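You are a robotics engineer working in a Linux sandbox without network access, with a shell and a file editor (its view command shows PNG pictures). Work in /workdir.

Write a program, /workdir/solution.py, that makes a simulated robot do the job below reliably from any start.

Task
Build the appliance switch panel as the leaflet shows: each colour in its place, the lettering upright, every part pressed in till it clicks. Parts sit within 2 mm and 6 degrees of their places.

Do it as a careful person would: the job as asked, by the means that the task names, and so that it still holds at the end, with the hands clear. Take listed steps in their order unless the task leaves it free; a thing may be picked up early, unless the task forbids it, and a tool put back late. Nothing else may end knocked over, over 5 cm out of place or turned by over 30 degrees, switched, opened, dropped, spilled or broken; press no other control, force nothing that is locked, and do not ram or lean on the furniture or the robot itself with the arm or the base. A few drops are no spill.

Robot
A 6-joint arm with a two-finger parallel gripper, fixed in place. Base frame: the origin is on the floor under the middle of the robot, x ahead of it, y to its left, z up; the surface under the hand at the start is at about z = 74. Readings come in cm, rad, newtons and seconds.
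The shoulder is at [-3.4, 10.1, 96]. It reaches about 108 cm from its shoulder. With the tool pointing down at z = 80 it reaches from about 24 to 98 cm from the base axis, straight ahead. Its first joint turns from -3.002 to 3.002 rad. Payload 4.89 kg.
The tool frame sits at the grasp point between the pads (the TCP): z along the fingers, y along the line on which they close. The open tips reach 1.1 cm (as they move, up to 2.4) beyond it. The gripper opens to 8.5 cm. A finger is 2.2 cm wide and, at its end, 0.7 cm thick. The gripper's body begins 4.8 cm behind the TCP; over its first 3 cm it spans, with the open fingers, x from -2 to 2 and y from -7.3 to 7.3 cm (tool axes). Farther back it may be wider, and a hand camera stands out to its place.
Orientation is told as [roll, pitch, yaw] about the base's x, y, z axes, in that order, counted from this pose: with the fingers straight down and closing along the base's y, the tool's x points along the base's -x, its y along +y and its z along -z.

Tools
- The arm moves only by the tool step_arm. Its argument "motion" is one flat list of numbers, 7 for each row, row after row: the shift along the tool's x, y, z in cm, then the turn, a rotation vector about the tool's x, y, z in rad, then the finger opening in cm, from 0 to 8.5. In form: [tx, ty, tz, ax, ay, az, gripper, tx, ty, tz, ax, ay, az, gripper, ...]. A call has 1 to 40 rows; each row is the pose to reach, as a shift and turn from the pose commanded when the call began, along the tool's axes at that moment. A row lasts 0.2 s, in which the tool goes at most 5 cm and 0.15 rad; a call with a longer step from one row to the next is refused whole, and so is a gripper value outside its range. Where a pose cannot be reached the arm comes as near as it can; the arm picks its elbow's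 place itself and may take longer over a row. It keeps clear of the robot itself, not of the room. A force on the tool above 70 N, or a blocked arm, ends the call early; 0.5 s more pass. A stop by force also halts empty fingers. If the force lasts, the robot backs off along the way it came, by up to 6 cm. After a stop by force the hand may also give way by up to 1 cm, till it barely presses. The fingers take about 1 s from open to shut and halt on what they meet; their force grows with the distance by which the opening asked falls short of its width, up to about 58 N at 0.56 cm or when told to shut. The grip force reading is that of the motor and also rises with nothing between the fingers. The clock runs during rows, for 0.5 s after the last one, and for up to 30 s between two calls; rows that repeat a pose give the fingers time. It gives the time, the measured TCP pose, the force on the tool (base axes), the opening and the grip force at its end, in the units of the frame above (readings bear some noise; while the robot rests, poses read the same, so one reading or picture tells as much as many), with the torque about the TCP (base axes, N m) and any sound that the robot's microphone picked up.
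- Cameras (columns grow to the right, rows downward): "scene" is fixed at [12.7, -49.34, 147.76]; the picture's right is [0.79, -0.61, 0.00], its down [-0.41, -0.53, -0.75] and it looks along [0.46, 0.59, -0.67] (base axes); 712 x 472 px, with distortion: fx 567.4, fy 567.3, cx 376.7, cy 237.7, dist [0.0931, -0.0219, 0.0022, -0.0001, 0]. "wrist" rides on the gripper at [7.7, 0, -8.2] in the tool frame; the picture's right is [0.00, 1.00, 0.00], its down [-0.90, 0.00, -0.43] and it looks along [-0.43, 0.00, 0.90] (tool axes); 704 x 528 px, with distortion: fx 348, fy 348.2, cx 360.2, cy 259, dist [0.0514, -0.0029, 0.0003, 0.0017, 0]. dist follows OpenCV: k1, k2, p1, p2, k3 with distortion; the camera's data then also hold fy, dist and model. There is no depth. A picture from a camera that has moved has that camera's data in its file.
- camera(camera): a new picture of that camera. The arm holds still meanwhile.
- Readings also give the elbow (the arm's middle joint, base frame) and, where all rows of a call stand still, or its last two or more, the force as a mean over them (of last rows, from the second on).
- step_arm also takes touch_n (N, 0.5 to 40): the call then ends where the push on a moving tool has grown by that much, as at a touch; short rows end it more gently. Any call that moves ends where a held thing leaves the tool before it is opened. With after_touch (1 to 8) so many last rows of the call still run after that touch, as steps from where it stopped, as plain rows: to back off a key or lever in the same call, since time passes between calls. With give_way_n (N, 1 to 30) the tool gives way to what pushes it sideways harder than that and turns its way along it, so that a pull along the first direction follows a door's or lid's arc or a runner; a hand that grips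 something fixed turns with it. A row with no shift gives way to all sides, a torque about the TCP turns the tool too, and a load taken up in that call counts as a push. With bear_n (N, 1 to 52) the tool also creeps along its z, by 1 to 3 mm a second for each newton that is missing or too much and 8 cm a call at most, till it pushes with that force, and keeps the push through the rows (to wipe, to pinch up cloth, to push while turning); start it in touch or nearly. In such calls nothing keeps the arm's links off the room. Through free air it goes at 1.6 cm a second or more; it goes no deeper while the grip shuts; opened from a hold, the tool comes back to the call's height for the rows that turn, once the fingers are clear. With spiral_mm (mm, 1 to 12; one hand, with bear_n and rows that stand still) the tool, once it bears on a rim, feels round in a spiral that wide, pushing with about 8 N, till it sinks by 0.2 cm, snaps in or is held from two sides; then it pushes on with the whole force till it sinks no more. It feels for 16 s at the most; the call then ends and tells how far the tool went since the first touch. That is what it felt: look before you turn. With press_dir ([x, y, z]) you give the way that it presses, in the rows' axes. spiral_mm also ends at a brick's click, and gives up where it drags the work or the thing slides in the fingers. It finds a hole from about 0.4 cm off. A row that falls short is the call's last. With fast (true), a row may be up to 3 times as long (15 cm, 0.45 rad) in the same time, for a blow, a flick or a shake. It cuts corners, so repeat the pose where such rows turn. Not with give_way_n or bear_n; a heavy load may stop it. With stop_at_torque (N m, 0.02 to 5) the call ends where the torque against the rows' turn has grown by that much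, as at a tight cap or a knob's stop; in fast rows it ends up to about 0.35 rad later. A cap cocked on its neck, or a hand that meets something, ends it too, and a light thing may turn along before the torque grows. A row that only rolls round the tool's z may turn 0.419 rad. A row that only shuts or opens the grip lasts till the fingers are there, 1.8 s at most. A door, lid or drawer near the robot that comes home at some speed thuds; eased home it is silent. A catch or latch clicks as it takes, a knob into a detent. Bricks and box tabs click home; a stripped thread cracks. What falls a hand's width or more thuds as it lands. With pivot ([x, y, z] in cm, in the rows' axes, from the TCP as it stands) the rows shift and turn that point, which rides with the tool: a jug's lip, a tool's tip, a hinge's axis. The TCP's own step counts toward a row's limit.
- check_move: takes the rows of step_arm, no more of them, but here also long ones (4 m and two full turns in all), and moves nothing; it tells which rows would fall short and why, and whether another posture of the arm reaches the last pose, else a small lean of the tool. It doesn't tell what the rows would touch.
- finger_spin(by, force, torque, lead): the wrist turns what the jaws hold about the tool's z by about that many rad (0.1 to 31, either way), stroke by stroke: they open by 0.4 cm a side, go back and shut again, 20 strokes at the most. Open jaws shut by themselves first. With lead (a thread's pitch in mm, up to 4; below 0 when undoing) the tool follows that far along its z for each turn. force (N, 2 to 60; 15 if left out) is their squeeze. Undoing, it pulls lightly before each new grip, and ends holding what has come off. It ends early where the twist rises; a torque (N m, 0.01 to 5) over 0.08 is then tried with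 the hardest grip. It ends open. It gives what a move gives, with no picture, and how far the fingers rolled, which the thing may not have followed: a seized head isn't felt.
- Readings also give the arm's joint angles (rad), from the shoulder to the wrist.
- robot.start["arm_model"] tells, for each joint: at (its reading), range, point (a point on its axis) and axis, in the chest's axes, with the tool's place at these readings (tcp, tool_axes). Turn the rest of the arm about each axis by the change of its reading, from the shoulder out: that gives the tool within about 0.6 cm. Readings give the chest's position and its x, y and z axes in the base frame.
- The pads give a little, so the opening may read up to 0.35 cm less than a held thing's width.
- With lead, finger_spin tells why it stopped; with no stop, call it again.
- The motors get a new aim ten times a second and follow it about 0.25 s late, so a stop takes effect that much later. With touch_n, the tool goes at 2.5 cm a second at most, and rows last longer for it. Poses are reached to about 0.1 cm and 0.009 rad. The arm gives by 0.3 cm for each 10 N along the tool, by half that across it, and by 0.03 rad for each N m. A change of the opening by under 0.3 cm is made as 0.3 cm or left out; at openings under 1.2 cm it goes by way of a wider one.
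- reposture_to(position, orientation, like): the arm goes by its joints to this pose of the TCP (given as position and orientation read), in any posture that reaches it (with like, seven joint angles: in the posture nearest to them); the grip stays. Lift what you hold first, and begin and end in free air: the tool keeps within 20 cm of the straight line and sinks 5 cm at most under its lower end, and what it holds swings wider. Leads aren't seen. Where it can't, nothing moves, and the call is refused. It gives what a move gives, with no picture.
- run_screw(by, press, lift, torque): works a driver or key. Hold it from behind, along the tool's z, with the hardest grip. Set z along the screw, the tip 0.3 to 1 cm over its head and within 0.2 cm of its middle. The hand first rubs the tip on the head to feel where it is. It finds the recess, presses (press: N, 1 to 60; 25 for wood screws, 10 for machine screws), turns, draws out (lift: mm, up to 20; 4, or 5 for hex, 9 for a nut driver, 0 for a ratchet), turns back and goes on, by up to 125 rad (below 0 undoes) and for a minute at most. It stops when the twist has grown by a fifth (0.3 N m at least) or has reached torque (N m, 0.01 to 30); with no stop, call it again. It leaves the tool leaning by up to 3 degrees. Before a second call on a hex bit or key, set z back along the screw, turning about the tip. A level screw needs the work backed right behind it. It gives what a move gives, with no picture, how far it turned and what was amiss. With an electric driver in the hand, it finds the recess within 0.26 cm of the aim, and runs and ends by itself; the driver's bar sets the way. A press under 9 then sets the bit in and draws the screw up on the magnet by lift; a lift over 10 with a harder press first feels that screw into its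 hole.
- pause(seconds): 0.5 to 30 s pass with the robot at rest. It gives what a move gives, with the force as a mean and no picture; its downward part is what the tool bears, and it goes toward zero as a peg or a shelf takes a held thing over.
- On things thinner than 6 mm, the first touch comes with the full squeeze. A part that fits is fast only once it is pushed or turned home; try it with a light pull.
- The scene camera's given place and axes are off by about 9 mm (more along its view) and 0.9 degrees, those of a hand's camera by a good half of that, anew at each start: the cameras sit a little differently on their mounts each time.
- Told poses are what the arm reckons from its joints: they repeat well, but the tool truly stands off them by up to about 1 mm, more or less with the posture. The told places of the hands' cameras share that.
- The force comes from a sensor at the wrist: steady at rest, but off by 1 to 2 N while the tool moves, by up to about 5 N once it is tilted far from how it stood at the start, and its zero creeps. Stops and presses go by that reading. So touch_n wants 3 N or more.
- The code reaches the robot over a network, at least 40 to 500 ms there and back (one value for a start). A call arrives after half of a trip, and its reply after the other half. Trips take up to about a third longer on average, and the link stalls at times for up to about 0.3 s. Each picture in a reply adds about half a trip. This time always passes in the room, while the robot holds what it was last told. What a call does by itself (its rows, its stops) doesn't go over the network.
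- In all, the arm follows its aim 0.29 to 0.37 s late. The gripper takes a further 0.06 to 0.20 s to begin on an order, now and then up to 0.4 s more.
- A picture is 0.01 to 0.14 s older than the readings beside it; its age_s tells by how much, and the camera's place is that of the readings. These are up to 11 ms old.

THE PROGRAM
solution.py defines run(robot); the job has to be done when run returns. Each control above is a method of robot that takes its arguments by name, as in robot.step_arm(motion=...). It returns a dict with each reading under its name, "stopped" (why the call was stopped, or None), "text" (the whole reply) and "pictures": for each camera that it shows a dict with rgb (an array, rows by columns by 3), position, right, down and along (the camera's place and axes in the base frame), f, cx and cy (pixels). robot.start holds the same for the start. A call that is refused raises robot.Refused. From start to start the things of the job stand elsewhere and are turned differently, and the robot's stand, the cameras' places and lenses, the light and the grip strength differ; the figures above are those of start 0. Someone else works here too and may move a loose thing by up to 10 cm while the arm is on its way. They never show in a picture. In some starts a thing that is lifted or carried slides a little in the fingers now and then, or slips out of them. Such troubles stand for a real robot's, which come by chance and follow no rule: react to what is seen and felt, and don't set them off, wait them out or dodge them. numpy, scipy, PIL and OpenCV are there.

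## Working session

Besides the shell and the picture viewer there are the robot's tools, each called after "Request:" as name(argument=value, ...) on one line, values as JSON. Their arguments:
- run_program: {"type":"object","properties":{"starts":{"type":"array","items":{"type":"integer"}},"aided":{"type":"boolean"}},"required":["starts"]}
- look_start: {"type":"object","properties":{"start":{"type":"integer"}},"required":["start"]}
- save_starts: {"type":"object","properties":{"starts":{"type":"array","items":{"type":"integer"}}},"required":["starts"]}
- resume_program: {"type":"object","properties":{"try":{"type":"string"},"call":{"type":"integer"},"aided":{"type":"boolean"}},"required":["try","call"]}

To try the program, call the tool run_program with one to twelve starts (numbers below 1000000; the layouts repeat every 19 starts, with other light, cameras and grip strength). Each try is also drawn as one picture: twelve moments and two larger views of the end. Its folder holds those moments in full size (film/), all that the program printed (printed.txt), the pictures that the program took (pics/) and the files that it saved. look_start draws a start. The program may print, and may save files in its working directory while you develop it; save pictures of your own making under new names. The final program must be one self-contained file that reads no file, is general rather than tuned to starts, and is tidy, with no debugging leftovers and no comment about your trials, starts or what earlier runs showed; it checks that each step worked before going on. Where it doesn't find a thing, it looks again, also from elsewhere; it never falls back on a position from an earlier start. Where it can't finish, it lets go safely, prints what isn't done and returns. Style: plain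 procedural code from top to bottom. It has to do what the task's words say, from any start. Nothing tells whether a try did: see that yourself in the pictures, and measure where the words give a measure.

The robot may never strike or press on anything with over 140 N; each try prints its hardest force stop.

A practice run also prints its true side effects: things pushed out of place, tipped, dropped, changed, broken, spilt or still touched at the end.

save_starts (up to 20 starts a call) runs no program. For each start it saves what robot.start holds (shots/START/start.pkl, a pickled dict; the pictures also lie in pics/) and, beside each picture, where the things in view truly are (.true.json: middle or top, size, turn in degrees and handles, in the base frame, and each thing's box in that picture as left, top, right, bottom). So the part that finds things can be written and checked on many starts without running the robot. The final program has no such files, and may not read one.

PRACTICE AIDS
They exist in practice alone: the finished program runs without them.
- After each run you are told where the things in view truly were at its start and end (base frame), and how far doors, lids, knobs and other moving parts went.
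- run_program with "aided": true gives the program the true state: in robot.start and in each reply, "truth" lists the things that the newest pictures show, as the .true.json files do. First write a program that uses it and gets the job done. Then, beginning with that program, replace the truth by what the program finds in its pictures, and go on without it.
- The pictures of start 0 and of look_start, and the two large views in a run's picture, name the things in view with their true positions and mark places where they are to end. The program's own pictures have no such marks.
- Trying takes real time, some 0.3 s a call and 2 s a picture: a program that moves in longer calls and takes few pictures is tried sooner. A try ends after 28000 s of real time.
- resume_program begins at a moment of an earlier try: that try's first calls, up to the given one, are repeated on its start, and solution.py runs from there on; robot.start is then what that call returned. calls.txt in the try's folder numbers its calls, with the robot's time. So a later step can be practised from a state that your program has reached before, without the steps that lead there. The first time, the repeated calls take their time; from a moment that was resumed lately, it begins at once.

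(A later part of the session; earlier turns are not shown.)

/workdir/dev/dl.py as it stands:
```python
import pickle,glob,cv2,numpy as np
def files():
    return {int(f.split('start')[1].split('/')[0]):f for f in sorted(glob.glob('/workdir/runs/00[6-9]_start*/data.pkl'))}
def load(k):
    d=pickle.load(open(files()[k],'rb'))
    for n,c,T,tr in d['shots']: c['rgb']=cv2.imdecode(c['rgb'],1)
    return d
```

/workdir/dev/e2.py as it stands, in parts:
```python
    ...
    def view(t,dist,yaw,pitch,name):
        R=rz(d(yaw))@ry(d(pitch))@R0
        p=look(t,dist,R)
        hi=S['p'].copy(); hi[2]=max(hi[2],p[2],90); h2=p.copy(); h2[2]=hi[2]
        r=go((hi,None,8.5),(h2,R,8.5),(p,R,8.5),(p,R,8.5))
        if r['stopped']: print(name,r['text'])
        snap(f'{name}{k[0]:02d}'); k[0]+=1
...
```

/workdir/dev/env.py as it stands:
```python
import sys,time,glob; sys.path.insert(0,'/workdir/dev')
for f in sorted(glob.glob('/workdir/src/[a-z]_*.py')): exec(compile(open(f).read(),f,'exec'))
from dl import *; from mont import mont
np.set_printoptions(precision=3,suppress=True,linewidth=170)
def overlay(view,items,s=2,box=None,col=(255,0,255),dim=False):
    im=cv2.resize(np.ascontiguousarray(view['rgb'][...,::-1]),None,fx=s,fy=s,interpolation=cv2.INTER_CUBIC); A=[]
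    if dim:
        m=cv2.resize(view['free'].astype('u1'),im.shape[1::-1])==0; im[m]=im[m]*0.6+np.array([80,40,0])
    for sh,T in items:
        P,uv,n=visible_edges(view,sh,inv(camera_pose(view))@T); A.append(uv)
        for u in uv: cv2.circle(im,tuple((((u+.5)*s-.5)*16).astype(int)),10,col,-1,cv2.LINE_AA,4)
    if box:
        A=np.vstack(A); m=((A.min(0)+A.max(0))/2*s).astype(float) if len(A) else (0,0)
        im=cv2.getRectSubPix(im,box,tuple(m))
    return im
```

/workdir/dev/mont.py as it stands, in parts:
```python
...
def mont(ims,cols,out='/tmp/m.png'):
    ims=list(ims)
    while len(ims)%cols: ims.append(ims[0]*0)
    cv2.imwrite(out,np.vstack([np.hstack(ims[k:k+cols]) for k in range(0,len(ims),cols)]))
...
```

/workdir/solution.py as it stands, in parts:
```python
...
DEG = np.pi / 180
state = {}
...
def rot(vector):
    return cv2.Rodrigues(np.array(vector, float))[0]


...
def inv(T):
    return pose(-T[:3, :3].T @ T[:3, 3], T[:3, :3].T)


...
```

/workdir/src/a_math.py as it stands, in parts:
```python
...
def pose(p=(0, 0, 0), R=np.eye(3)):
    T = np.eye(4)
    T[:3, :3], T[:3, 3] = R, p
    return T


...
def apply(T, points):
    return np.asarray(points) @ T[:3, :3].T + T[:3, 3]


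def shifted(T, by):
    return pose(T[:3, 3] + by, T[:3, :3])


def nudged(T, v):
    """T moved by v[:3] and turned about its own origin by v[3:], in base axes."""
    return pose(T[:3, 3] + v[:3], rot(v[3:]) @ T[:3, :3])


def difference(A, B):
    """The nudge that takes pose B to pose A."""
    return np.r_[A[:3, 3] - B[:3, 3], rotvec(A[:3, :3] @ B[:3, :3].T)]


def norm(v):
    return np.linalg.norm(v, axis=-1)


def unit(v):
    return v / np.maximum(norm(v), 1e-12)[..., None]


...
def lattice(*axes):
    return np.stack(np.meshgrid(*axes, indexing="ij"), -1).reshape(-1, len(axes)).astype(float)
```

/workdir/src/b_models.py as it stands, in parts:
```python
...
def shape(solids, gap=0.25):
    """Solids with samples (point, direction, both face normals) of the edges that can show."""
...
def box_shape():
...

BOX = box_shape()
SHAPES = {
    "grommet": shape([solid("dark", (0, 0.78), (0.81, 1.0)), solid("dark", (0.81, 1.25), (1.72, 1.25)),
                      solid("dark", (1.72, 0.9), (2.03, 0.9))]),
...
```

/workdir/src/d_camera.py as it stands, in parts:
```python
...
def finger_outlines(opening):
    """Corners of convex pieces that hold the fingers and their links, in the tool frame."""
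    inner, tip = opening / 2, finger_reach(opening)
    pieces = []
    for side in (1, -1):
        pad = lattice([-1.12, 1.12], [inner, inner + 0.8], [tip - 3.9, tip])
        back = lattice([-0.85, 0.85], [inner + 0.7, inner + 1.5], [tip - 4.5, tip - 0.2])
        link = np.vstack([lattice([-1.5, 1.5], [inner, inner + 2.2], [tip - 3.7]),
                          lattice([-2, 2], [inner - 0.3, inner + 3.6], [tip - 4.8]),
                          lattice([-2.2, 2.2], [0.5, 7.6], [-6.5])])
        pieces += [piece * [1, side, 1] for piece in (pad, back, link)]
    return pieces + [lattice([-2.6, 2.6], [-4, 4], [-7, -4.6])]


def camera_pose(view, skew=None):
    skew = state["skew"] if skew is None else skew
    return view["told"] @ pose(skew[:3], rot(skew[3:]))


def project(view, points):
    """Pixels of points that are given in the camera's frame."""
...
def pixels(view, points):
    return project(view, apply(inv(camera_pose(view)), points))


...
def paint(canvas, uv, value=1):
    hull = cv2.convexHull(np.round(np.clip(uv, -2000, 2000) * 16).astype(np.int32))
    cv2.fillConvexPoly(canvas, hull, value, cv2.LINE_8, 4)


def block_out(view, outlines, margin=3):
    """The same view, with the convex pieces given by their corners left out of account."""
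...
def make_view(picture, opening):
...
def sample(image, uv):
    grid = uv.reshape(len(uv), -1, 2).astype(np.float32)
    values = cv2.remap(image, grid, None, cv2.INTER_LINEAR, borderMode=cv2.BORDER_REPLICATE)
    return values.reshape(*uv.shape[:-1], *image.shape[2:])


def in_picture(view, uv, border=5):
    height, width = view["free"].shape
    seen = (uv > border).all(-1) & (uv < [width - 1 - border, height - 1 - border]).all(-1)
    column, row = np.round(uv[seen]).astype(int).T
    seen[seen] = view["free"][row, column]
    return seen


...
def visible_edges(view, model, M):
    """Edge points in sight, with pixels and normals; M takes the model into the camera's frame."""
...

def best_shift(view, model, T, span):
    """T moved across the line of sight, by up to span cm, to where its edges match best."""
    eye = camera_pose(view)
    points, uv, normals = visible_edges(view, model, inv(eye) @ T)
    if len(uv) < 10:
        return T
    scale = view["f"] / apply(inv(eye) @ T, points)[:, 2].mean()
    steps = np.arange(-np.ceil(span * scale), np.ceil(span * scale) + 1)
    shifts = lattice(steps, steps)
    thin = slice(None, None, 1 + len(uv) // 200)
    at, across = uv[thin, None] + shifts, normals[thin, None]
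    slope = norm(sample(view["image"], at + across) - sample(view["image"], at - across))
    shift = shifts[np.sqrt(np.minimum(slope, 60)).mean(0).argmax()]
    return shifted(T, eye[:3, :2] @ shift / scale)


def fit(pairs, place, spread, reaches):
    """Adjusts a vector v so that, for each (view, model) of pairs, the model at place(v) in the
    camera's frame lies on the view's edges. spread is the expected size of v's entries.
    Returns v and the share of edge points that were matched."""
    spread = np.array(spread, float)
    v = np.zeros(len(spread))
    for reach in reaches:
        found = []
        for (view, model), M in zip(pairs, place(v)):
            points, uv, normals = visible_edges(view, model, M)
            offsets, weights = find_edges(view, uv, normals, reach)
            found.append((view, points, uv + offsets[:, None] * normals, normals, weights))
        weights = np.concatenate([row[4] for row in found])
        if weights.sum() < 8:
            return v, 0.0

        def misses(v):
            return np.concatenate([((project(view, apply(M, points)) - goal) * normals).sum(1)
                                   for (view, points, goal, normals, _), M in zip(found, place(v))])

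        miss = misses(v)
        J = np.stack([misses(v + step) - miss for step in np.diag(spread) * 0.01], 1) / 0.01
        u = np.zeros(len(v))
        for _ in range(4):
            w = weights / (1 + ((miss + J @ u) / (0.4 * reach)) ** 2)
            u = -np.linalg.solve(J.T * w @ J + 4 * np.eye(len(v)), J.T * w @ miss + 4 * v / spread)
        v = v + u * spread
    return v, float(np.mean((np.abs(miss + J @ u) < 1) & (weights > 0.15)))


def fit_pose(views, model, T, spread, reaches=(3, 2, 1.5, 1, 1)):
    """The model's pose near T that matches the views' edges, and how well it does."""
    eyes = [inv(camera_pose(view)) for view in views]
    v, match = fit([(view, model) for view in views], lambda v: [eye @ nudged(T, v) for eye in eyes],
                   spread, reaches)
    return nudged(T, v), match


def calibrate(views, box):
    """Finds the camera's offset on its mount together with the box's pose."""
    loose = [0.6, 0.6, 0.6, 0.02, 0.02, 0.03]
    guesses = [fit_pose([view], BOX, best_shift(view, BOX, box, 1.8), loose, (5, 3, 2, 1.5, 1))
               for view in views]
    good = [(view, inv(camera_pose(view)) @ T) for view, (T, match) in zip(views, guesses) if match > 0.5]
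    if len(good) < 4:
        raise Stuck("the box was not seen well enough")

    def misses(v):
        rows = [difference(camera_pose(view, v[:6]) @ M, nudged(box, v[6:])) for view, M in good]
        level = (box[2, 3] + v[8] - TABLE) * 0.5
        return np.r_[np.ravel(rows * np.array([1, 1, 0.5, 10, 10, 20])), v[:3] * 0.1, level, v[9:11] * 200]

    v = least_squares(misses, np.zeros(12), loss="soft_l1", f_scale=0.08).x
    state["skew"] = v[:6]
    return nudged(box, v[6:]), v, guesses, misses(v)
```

View /tmp/m.png

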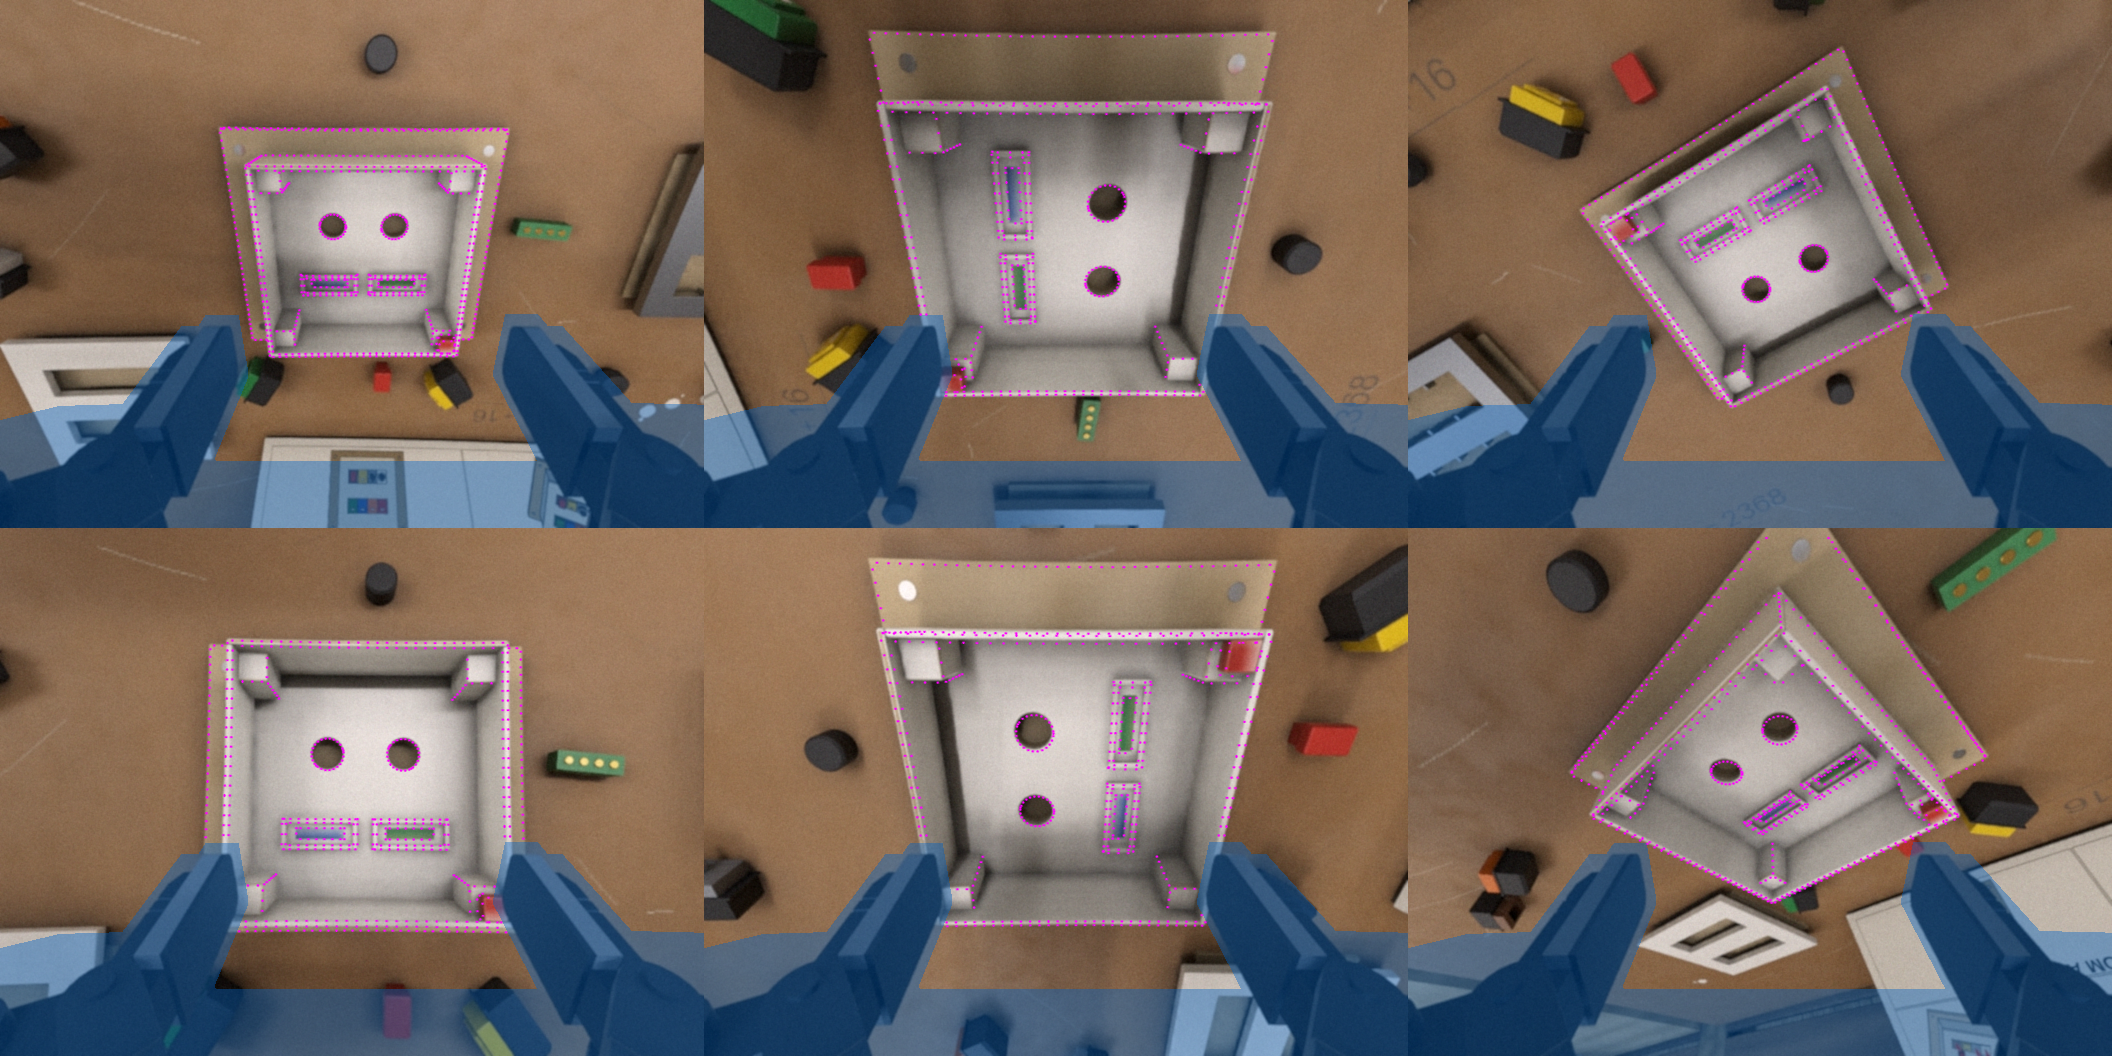

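```bash
cd /workdir && python - <<'E'
s=open('src/d_camera.py').read()
i=s.index('def calibrate')
s=s[:i]+'''def calibrate(views, box):
    """Finds the camera's offset on its mount and the box's pose; returns the pose and its match."""
    spread = np.array([0.5, 0.5, 0.5, 0.01, 0.01, 0.01, 1, 1, 0.03, 0.0003, 0.0003, 0.03])

    def place(v):
        return [inv(camera_pose(view, state["skew"] + v[:6])) @ nudged(box, v[6:]) for view in views]

    for model, span in ((BOX_FLOOR, 2.2), (BOX_FLOOR, 1.0), (BOX, 0.4)):
        seen = [pixels(view, apply(best_shift(view, model, box, span), Z * 1.5)) for view in views]

        def misses(v):
            rows = [project(view, apply(M, Z * 1.5)) - uv for view, M, uv in zip(views, place(v), seen)]
            return np.r_[np.ravel(rows), v / spread]

        v = least_squares(misses, np.zeros(12), x_scale=spread, loss="soft_l1").x
        state["skew"], box = state["skew"] + v[:6], nudged(box, v[6:])
    v, match = fit([(view, BOX) for view in views], place, spread, (4, 3, 2, 2, 1.5, 1, 1, 1))
    state["skew"] = state["skew"] + v[:6]
    return nudged(box, v[6:]), match
'''
s=s.replace('''lattice([-2, 2], [inner - 0.3, inner + 3.6], [tip - 4.8]),
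                          lattice([-2.2, 2.2], [0.5, 7.6], [-6.5])])''','''lattice([-1.9, 1.9], [inner - 0.3, inner + 3.3], [tip - 4.8]),
                          lattice([-2, 2], [0.5, 7.4], [-6.5])])''').replace("lattice([-2.6, 2.6], [-4, 4], [-7, -4.6])","lattice([-2, 2], [-4, 4], [-7, -4.8])")
open('src/d_camera.py','w').write(s)
s=open('src/b_models.py').read()
s=s.replace('BOX = box_shape()\n','BOX = box_shape()\nBOX_FLOOR = shape([body for body in BOX["solids"] if body["colour"] in ("hole", "green", "blue")])\n')
open('src/b_models.py','w').write(s)
E
cat > dev/t1.py <<'E'
exec(open('/workdir/dev/env.py').read())
out={}
for k in sorted(files()):
    d=load(k); state.update(mount=d['mount'],skew=np.zeros(6)); t=time.time()
    views=[make_view(c,8.5) for n,c,T,tr in d['shots'] if n=='cal']
    box,m=calibrate(views,pose(d['B']+[0.3,-0.3,0]))
    r=[fit_pose([v],BOX,box,[.1,.1,.1,.003,.003,.005],(1.5,1,1)) for v in views]
    print(k,state['skew'],difference(box,pose(d['B'])),round(m,2),np.array([x[1] for x in r]).round(2),np.array([difference(x[0],box) for x in r]).std(0)[:3],round(time.time()-t,1))
    out[k]=(state['skew'],box)
    if k==13: mont([overlay(make_view(c,8.5),[(BOX,box)],1,dim=True) for n,c,T,tr in d['shots'] if n=='cal'],3)
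pickle.dump(out,open('/workdir/dev/cal.pkl','wb'))
E
python dev/t1.py
```

```text
1 [-0.189  0.842  0.542 -0.003  0.006  0.008] [-0.014  0.005 -0.065 -0.    -0.     0.008] 0.93 [0.9  0.97 0.96 0.97 0.96 0.92] [0.011 0.01  0.013] 0.8
2 [ 0.     0.425 -0.191 -0.002 -0.    -0.001] [-0.06   0.013 -0.026 -0.     0.     0.002] 0.9 [0.88 0.93 0.96 0.96 0.9  0.86] [0.012 0.006 0.018] 0.7
3 [ 0.174 -0.379  0.91  -0.005 -0.003  0.006] [ 0.008 -0.043 -0.061  0.    -0.     0.003] 0.89 [0.86 0.93 0.92 0.95 0.9  0.89] [0.015 0.003 0.015] 0.7
4 [ 0.59   0.489 -0.073  0.004  0.003 -0.003] [-0.048  0.016 -0.004  0.     0.    -0.004] 0.91 [0.91 0.92 0.94 0.98 0.95 0.86] [0.007 0.018 0.016] 0.7
5 [ 0.256  0.485 -0.456 -0.009  0.003  0.001] [ 0.048 -0.029  0.041  0.    -0.     0.004] 0.89 [0.86 0.87 0.9  0.95 0.92 0.86] [0.009 0.008 0.006] 0.7
6 [-0.709  0.707  0.034  0.012  0.006  0.006] [ 0.005 -0.031 -0.036  0.    -0.     0.004] 0.84 [0.87 0.84 0.88 0.88 0.84 0.81] [0.015 0.007 0.014] 0.7
7 [-0.224  0.26  -0.12   0.007  0.011 -0.004] [-0.004  0.029 -0.021  0.    -0.     0.001] 0.93 [0.88 0.96 0.97 0.95 0.96 0.91] [0.008 0.007 0.021] 0.7
8 [ 0.017  0.402 -0.078 -0.002 -0.001 -0.007] [-0.039  0.03  -0.055  0.     0.    -0.004] 0.92 [0.9  0.95 0.96 0.97 0.95 0.9 ] [0.008 0.013 0.022] 0.7
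9 [-0.253 -0.287 -0.439 -0.002  0.001  0.003] [ 0.044 -0.054  0.013 -0.    -0.     0.004] 0.93 [0.9  0.96 0.94 0.98 0.96 0.89] [0.014 0.003 0.01 ] 0.7
10 [-0.399  0.594  0.287  0.007  0.008 -0.006] [-0.018  0.019 -0.024  0.     0.     0.004] 0.93 [0.9  0.9  0.97 0.98 0.93 0.93] [0.005 0.009 0.013] 0.7
11 [ 0.141 -0.275 -0.063  0.006  0.001  0.008] [ 0.018  0.026 -0.058  0.    -0.     0.001] 0.9 [0.88 0.95 0.93 0.96 0.96 0.84] [0.011 0.013 0.015] 0.6
12 [-0.223  0.34  -0.891  0.014 -0.007 -0.003] [-0.089  0.042 -0.019 -0.    -0.     0.003] 0.65 [0.88 0.89 0.93 0.91 0.83 0.83] [0.046 0.055 0.039] 0.7
13 [-0.553  0.473  0.621  0.011  0.012 -0.007] [ 0.036  0.011 -0.029  0.    -0.     0.004] 0.87 [0.85 0.88 0.94 0.96 0.93 0.85] [0.02  0.009 0.009] 0.7
14 [ 0.121  0.686 -0.37   0.007  0.    -0.011] [ 0.102  0.083 -0.067  0.    -0.    -0.001] 0.9 [0.91 0.91 0.95 0.95 0.96 0.94] [0.02  0.016 0.032] 0.7
15 [-0.323  0.12   0.954  0.     0.002  0.007] [-0.033  0.037 -0.024  0.     0.     0.001] 0.92 [0.91 0.91 0.95 0.96 0.91 0.92] [0.005 0.01  0.022] 0.7
16 [-0.78   0.068  0.431 -0.01   0.025  0.005] [ 0.046 -0.054 -0.032 -0.    -0.    -0.001] 0.38 [0.51 0.41 0.43 0.41 0.37 0.36] [0.018 0.038 0.03 ] 0.7
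17 [-0.029 -0.272 -0.136  0.007  0.002  0.002] [ 0.055  0.02  -0.018 -0.    -0.     0.009] 0.9 [0.89 0.92 0.93 0.94 0.96 0.86] [0.013 0.009 0.013] 0.7
18 [ 0.125 -0.082  0.188 -0.001 -0.001  0.004] [-0.068  0.04  -0.073  0.     0.    -0.005] 0.9 [0.87 0.95 0.93 0.97 0.97 0.88] [0.009 0.009 0.02 ] 0.7
19 [ 0.286  0.216 -0.562  0.002  0.006 -0.011] [ 0.015 -0.023 -0.025  0.    -0.     0.002] 0.91 [0.89 0.93 0.92 0.96 0.92 0.86] [0.008 0.002 0.014] 0.7
```

```bash
cd /workdir && cat > /tmp/v.py <<'E'
exec(open('/workdir/dev/env.py').read())
ims=[]
for k in (12,16):
    d=load(k); state.update(mount=d['mount'],skew=np.zeros(6))
    views=[make_view(c,8.5) for n,c,T,tr in d['shots'] if n=='cal']
    box=pose(d['B']+[0.3,-0.3,0])
    for v in views:
        T=best_shift(v,BOX_FLOOR,box,2.2); print(difference(T,box)[:3]); ims.append(overlay(v,[(BOX_FLOOR,T)],1,(400,400)))
mont(ims,6)
E
python /tmp/v.py
```

```text
[-0.299  0.744 -0.138]
[-0.52   0.317  0.151]
[-0.681  0.06   0.197]
[-0.383  0.647  0.019]
[-0.059  0.264 -0.126]
[ 0.074  0.408 -0.241]
[-0.522  0.743 -0.248]
[-0.521  0.211  0.1  ]
[-0.287 -0.084  0.065]
[-0.515  0.709  0.023]
[ 0.06   0.265 -0.126]
[-0.145  0.527 -0.484]
```

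View /tmp/m.png

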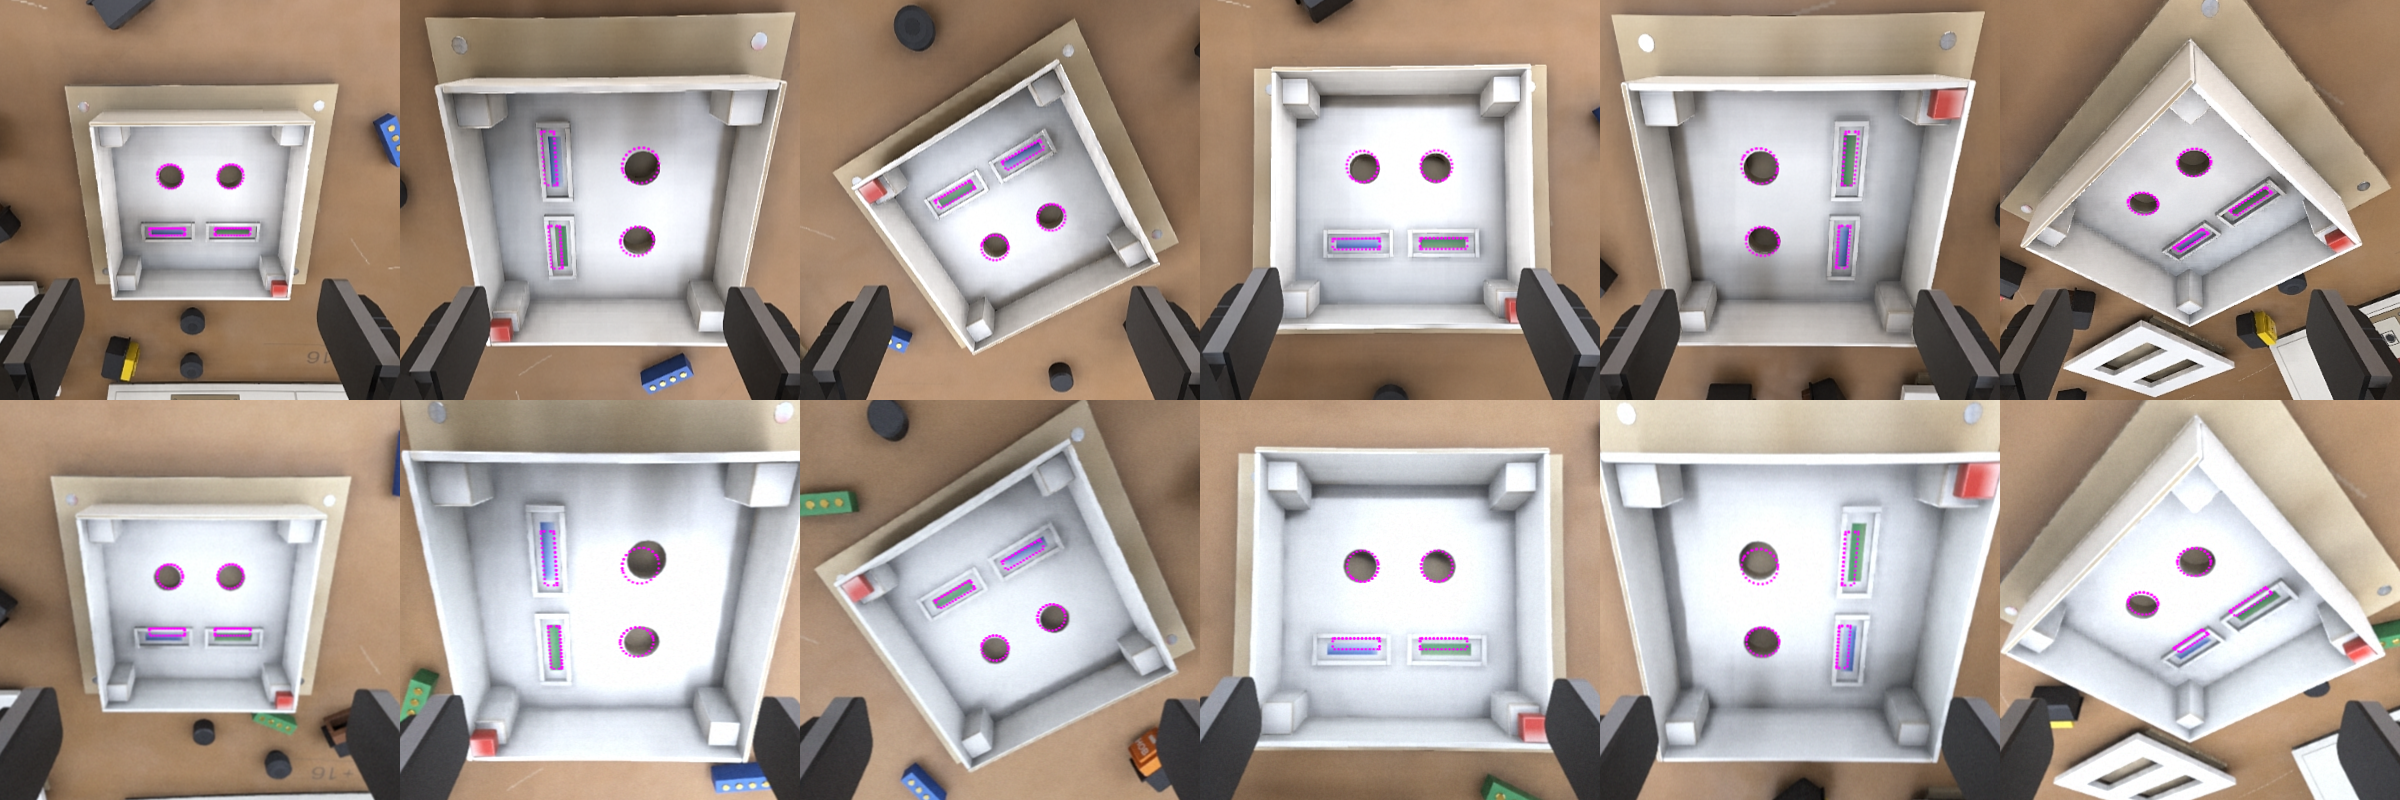

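```bash
cd /workdir && python - <<'E'
s=open('src/d_camera.py').read()
i=s.index('def best_shift'); j=s.index('def fit(')
s=s[:i]+'''def best_shift(view, model, T, span, depths=(0,)):
    """T moved by up to span cm across the line of sight, and by one of the depths along it,
    to where its edges match best."""
    eye = camera_pose(view)
    best = 0, T
    for depth in depths:
        trial = shifted(T, depth * unit(T[:3, 3] - eye[:3, 3]))
        points, uv, normals = visible_edges(view, model, inv(eye) @ trial)
        if len(uv) < 10:
            continue
        scale = view["f"] / apply(inv(eye) @ trial, points)[:, 2].mean()
        steps = np.arange(-np.ceil(span * scale), np.ceil(span * scale) + 1)
        shifts = lattice(steps, steps)
        thin = slice(None, None, 1 + len(uv) // 200)
        at, across = uv[thin, None] + shifts, normals[thin, None]
        slope = norm(sample(view["image"], at + across) - sample(view["image"], at - across))
        merit = np.sqrt(np.minimum(slope, 60)).mean(0)
        if merit.max() > best[0]:
            best = merit.max(), shifted(trial, eye[:3, :2] @ shifts[merit.argmax()] / scale)
    return best[1]


'''+s[j:]
i=s.index('def calibrate')
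s=s[:i]+'''def calibrate(views, box):
    """Finds the camera's offset on its mount and the box's pose; returns the pose and its match."""
    spread = np.array([0.6, 0.6, 0.8, 0.01, 0.01, 0.01, 1, 1, 0.03, 0.0003, 0.0003, 0.03])

    def place(v):
        return [inv(camera_pose(view, state["skew"] + v[:6])) @ nudged(box, v[6:]) for view in views]

    for model, span in ((BOX_FLOOR, 2.4), (BOX_FLOOR, 0.8), (BOX, 0.4)):
        depths = np.linspace(-span, span, 7)
        seen = [inv(camera_pose(view)) @ best_shift(view, model, box, span, depths) for view in views]

        def misses(v):
            rows = [(M - S)[:3, 3] / [0.05, 0.05, 0.2] for M, S in zip(place(v), seen)]
            return np.r_[np.ravel(rows), v / spread]

        v = least_squares(misses, np.zeros(12), x_scale=spread, loss="soft_l1").x
        state["skew"], box = state["skew"] + v[:6], nudged(box, v[6:])
    v, match = fit([(view, BOX) for view in views], place, spread, (4, 3, 2, 2, 1.5, 1, 1, 1))
    state["skew"] = state["skew"] + v[:6]
    return nudged(box, v[6:]), match
'''
open('src/d_camera.py','w').write(s)
E
python dev/t1.py
```

```text
1 [-0.189  0.841  0.541 -0.003  0.006  0.008] [-0.014  0.005 -0.063 -0.    -0.     0.008] 0.93 [0.9  0.97 0.96 0.97 0.96 0.91] [0.011 0.01  0.013] 2.5
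2 [ 0.     0.425 -0.189 -0.002 -0.    -0.001] [-0.06   0.013 -0.029 -0.     0.     0.002] 0.9 [0.88 0.93 0.96 0.96 0.9  0.86] [0.012 0.006 0.018] 2.5
3 [ 0.172 -0.382  0.908 -0.005 -0.003  0.006] [ 0.008 -0.042 -0.059 -0.    -0.     0.002] 0.89 [0.87 0.93 0.92 0.95 0.91 0.89] [0.015 0.003 0.015] 2.5
4 [ 0.593  0.488 -0.074  0.004  0.003 -0.003] [-0.048  0.016 -0.002  0.     0.    -0.004] 0.91 [0.91 0.92 0.93 0.98 0.95 0.86] [0.007 0.018 0.016] 2.5
5 [ 0.255  0.482 -0.456 -0.009  0.003  0.   ] [ 0.048 -0.029  0.041  0.    -0.     0.004] 0.89 [0.87 0.87 0.9  0.95 0.92 0.86] [0.009 0.007 0.007] 2.5
6 [-0.707  0.711  0.033  0.012  0.006  0.006] [ 0.005 -0.031 -0.035  0.    -0.     0.004] 0.84 [0.88 0.84 0.88 0.88 0.84 0.81] [0.014 0.007 0.014] 2.5
7 [-0.227  0.26  -0.119  0.007  0.011 -0.005] [-0.004  0.029 -0.022  0.    -0.     0.001] 0.93 [0.88 0.96 0.97 0.95 0.96 0.91] [0.008 0.008 0.02 ] 2.5
8 [ 0.018  0.403 -0.078 -0.002 -0.001 -0.006] [-0.039  0.03  -0.056  0.     0.    -0.004] 0.92 [0.89 0.94 0.96 0.97 0.95 0.9 ] [0.008 0.013 0.022] 2.5
9 [-0.253 -0.281 -0.442 -0.002  0.001  0.002] [ 0.044 -0.054  0.017 -0.    -0.     0.004] 0.93 [0.89 0.96 0.94 0.98 0.96 0.89] [0.014 0.004 0.01 ] 2.5
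10 [-0.401  0.595  0.285  0.007  0.008 -0.007] [-0.018  0.02  -0.022  0.     0.     0.005] 0.93 [0.9  0.9  0.97 0.98 0.94 0.93] [0.005 0.009 0.013] 2.5
11 [ 0.139 -0.276 -0.059  0.006  0.001  0.008] [ 0.018  0.026 -0.063  0.    -0.     0.002] 0.9 [0.88 0.95 0.93 0.96 0.96 0.84] [0.011 0.013 0.015] 2.6
12 [-0.213 -0.109 -0.918 -0.002 -0.007  0.   ] [-0.09   0.046 -0.089  0.     0.     0.002] 0.92 [0.88 0.96 0.94 0.94 0.97 0.88] [0.011 0.006 0.021] 2.5
13 [-0.562  0.476  0.614  0.011  0.012 -0.007] [ 0.036  0.012 -0.021  0.    -0.     0.005] 0.87 [0.85 0.89 0.94 0.95 0.93 0.85] [0.021 0.009 0.009] 2.5
14 [ 0.127  0.696 -0.369  0.008  0.    -0.01 ] [ 0.102  0.082 -0.069  0.    -0.    -0.002] 0.9 [0.91 0.91 0.95 0.95 0.96 0.94] [0.02  0.016 0.032] 2.5
15 [-0.324  0.131  0.954  0.001  0.002  0.007] [-0.033  0.037 -0.023  0.     0.     0.001] 0.91 [0.91 0.92 0.95 0.97 0.9  0.91] [0.004 0.01  0.022] 2.5
16 [-0.478  0.307  1.386  0.01   0.004 -0.011] [ 0.024 -0.027 -0.016  0.     0.     0.006] 0.87 [0.89 0.84 0.94 0.95 0.9  0.75] [0.007 0.007 0.02 ] 2.6
17 [-0.03  -0.274 -0.136  0.007  0.002  0.002] [ 0.056  0.02  -0.018 -0.    -0.     0.009] 0.9 [0.89 0.92 0.94 0.94 0.96 0.86] [0.013 0.009 0.013] 2.4
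18 [ 0.128 -0.086  0.191 -0.001 -0.001  0.005] [-0.068  0.04  -0.077  0.     0.    -0.005] 0.9 [0.87 0.95 0.93 0.97 0.97 0.87] [0.009 0.009 0.019] 2.6
19 [ 0.285  0.21  -0.56   0.002  0.006 -0.012] [ 0.015 -0.023 -0.028  0.    -0.     0.002] 0.91 [0.89 0.93 0.91 0.96 0.93 0.86] [0.007 0.002 0.014] 2.5
```

```bash
cd /workdir && cat >> dev/env.py <<'E'
NAMES={'cable grommet':'grommet','earth terminal block':'earth block','neutral terminal block':'neutral block','grid frame':'frame','cover plate':'cover','fuse carrier':'carrier','control knob':'knob'}
def truth_pose(t):
    n=NAMES.get(t['name'],t['name'].split()[0]); c=np.array(t['centre'],float); y=t['yaw']*DEG
    if n not in SHAPES: return None
    z=SHAPES[n]['corners'][:,2]
    if 'module' in t['name']: R=rot(Z*y)@rot(Y*-87.5*DEG)@rot(Z*90*DEG); c[2]=75.24
    else: R=rot(Z*(y+90*DEG)); c[2]=74+z.max()/2+(1.2 if n in('frame','cover') else 0)
    return n,pose(c-R[:,2]*(z.min()+z.max())/2,R)
def truths(d):
    out=[]
    for tr in [d['start']['truth']]+[s[3] for s in d['shots']]:
        for t in tr:
            r=truth_pose(t)
            if r and not any(r[0]==n and norm(r[1][:3,3]-T[:3,3])<1 for n,T in out): out.append(r)
    return out
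CAL=pickle.load(open('/workdir/dev/cal.pkl','rb'))
def use(k):
    d=load(k); state.update(mount=d['mount'],skew=CAL[k][0],box=CAL[k][1]); return d
E
cat > dev/t2.py <<'E'
exec(open('/workdir/dev/env.py').read())
S={}
for k in sorted(files()):
    d=use(k); TR=truths(d)
    views=[(n,make_view(c,8.5)) for n,c,T,tr in d['shots']]
    # white from box floor
    P=apply(state['box'],lattice(np.linspace(-5,1,9),np.linspace(-5,5,11),[1.5]))
    W=np.vstack([sample(v['image'],pixels(v,P)) for n,v in views if n=='cal'])
    W=W[(W.max(1)<235)&(W.min(1)>110)]; w=np.median(W/W.mean(1,keepdims=True),0)
    tabs=[]
    for n,v in views:
        if n not in('survey','near'): continue
        img=v['image']/w; eye=camera_pose(v)[:3,3]
        lab=np.zeros(img.shape[:2],np.uint8); cols=[None]
        for name,T in sorted(TR,key=lambda r:-norm(r[1][:3,3]-eye)):
            if not in_picture(v,pixels(v,T[None,:3,3]),25)[0] : continue
            e=apply(inv(T),eye)
            for b in sorted(SHAPES[name]['solids'],key=lambda b:-abs(e[2]-np.clip(e[2],b['corners'][:,2].min(),b['corners'][:,2].max()))):
                key=(name,b['colour'],tuple(T[:2,3]))
                if key not in cols: cols.append(key)
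                paint(lab,pixels(v,apply(T,b['corners'])),cols.index(key))
        v2=block_out(v,[apply(state['box'],b['corners']) for b in BOX['solids']])
        for i,key in enumerate(cols[1:],1):
            m=cv2.erode((lab==i).astype('u1'),np.ones((5,5),'u1'))>0; m&=v2['free']
            if m.sum()<30: continue
            ring=(cv2.dilate((lab==i).astype('u1'),np.ones((41,41),'u1'))>0)&(cv2.dilate(lab,np.ones((9,9),'u1'))==0)&v2['free']
            if ring.sum()<100: continue
            t=np.median(img[ring],0); px=img[m]; px=px[np.random.permutation(len(px))[:60]]
            S.setdefault(key[1],[]).append((k,n,key[0],t,px))
            if key[0] not in('frame','cover'):
                px=img[ring]; S.setdefault('table',[]).append((k,n,key[0],t,px[np.random.permutation(len(px))[:30]])); tabs.append(t)
    t=np.median(tabs,0); print(k,len(TR),w,t,t/t.mean())
pickle.dump(S,open('/tmp/S.pkl','wb'))
E
python dev/t2.py
cat > /tmp/v.py <<'E'
exec(open('/workdir/dev/env.py').read())
S=pickle.load(open('/tmp/S.pkl','rb'))
C=dict(table=(140,180,210),dark=(0,0,0),red=(0,0,255),orange=(0,140,255),yellow=(0,210,210),green=(0,160,0),blue=(255,0,0),white=(255,200,200),grey=(128,128,128),brown=(30,60,120))
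A=np.full((900,900,3),255,'u1'); Bm=A.copy()
for c,col in C.items():
    for k,n,name,t,px in S[c]:
        if name in('frame','cover'): continue
        l=np.log(px[:12]+8); lt=np.log(t+8); a=l[:,0]-l[:,1]; b=l[:,1]-l[:,2]; v=l.max(1)-lt.max(); s=l[:,0]-l[:,2]
        for i in range(len(a)):
            cv2.circle(A,(int(350+a[i]*300),int(600-b[i]*300)),1,col,-1); cv2.circle(Bm,(int(400+s[i]*250),int(300-v[i]*300)),1,col,-1)
mont([A,Bm],2)
E
python /tmp/v.py
```

```text
1 16 [1.006 1.005 0.989] [139.408 111.929  83.676] [1.248 1.002 0.749]
2 16 [1.106 0.985 0.909] [138.877 107.853  78.689] [1.28  0.994 0.725]
3 16 [1.009 0.99  1.001] [119.242  91.116  65.866] [1.295 0.99  0.715]
4 16 [1.004 0.998 0.999] [127.154  99.461  74.703] [1.266 0.99  0.744]
5 16 [1.036 0.998 0.965] [142.612 108.035  76.214] [1.309 0.992 0.7  ]
6 16 [1.074 0.98  0.947] [150.231 117.642  89.97 ] [1.259 0.986 0.754]
7 16 [1.013 1.    0.986] [133.348 105.24   78.086] [1.263 0.997 0.74 ]
8 16 [0.999 1.005 0.996] [137.88  110.483  83.065] [1.248 1.    0.752]
9 16 [1.02  1.007 0.974] [135.027 105.315  77.169] [1.276 0.995 0.729]
10 16 [1.003 1.008 0.988] [143.382 113.747  85.063] [1.257 0.997 0.746]
11 16 [1.027 0.986 0.986] [144.764 114.291  87.825] [1.252 0.988 0.76 ]
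12 16 [0.992 0.994 1.013] [147.948 116.28   88.932] [1.257 0.988 0.755]
13 16 [1.037 0.995 0.968] [123.396  97.01   73.143] [1.261 0.991 0.748]
14 16 [0.965 1.002 1.033] [186.589 151.689 120.03 ] [1.221 0.993 0.786]
15 16 [1.007 0.995 0.997] [120.45   92.286  66.949] [1.292 0.99  0.718]
16 16 [0.969 0.995 1.037] [183.635 146.179 115.81 ] [1.236 0.984 0.78 ]
17 16 [1.056 1.002 0.942] [128.674 100.592  74.884] [1.269 0.992 0.739]
18 16 [0.993 0.998 1.009] [154.36  122.189  92.047] [1.256 0.994 0.749]
19 16 [1.018 0.996 0.985] [136.479 107.094  79.05 ] [1.269 0.996 0.735]
```

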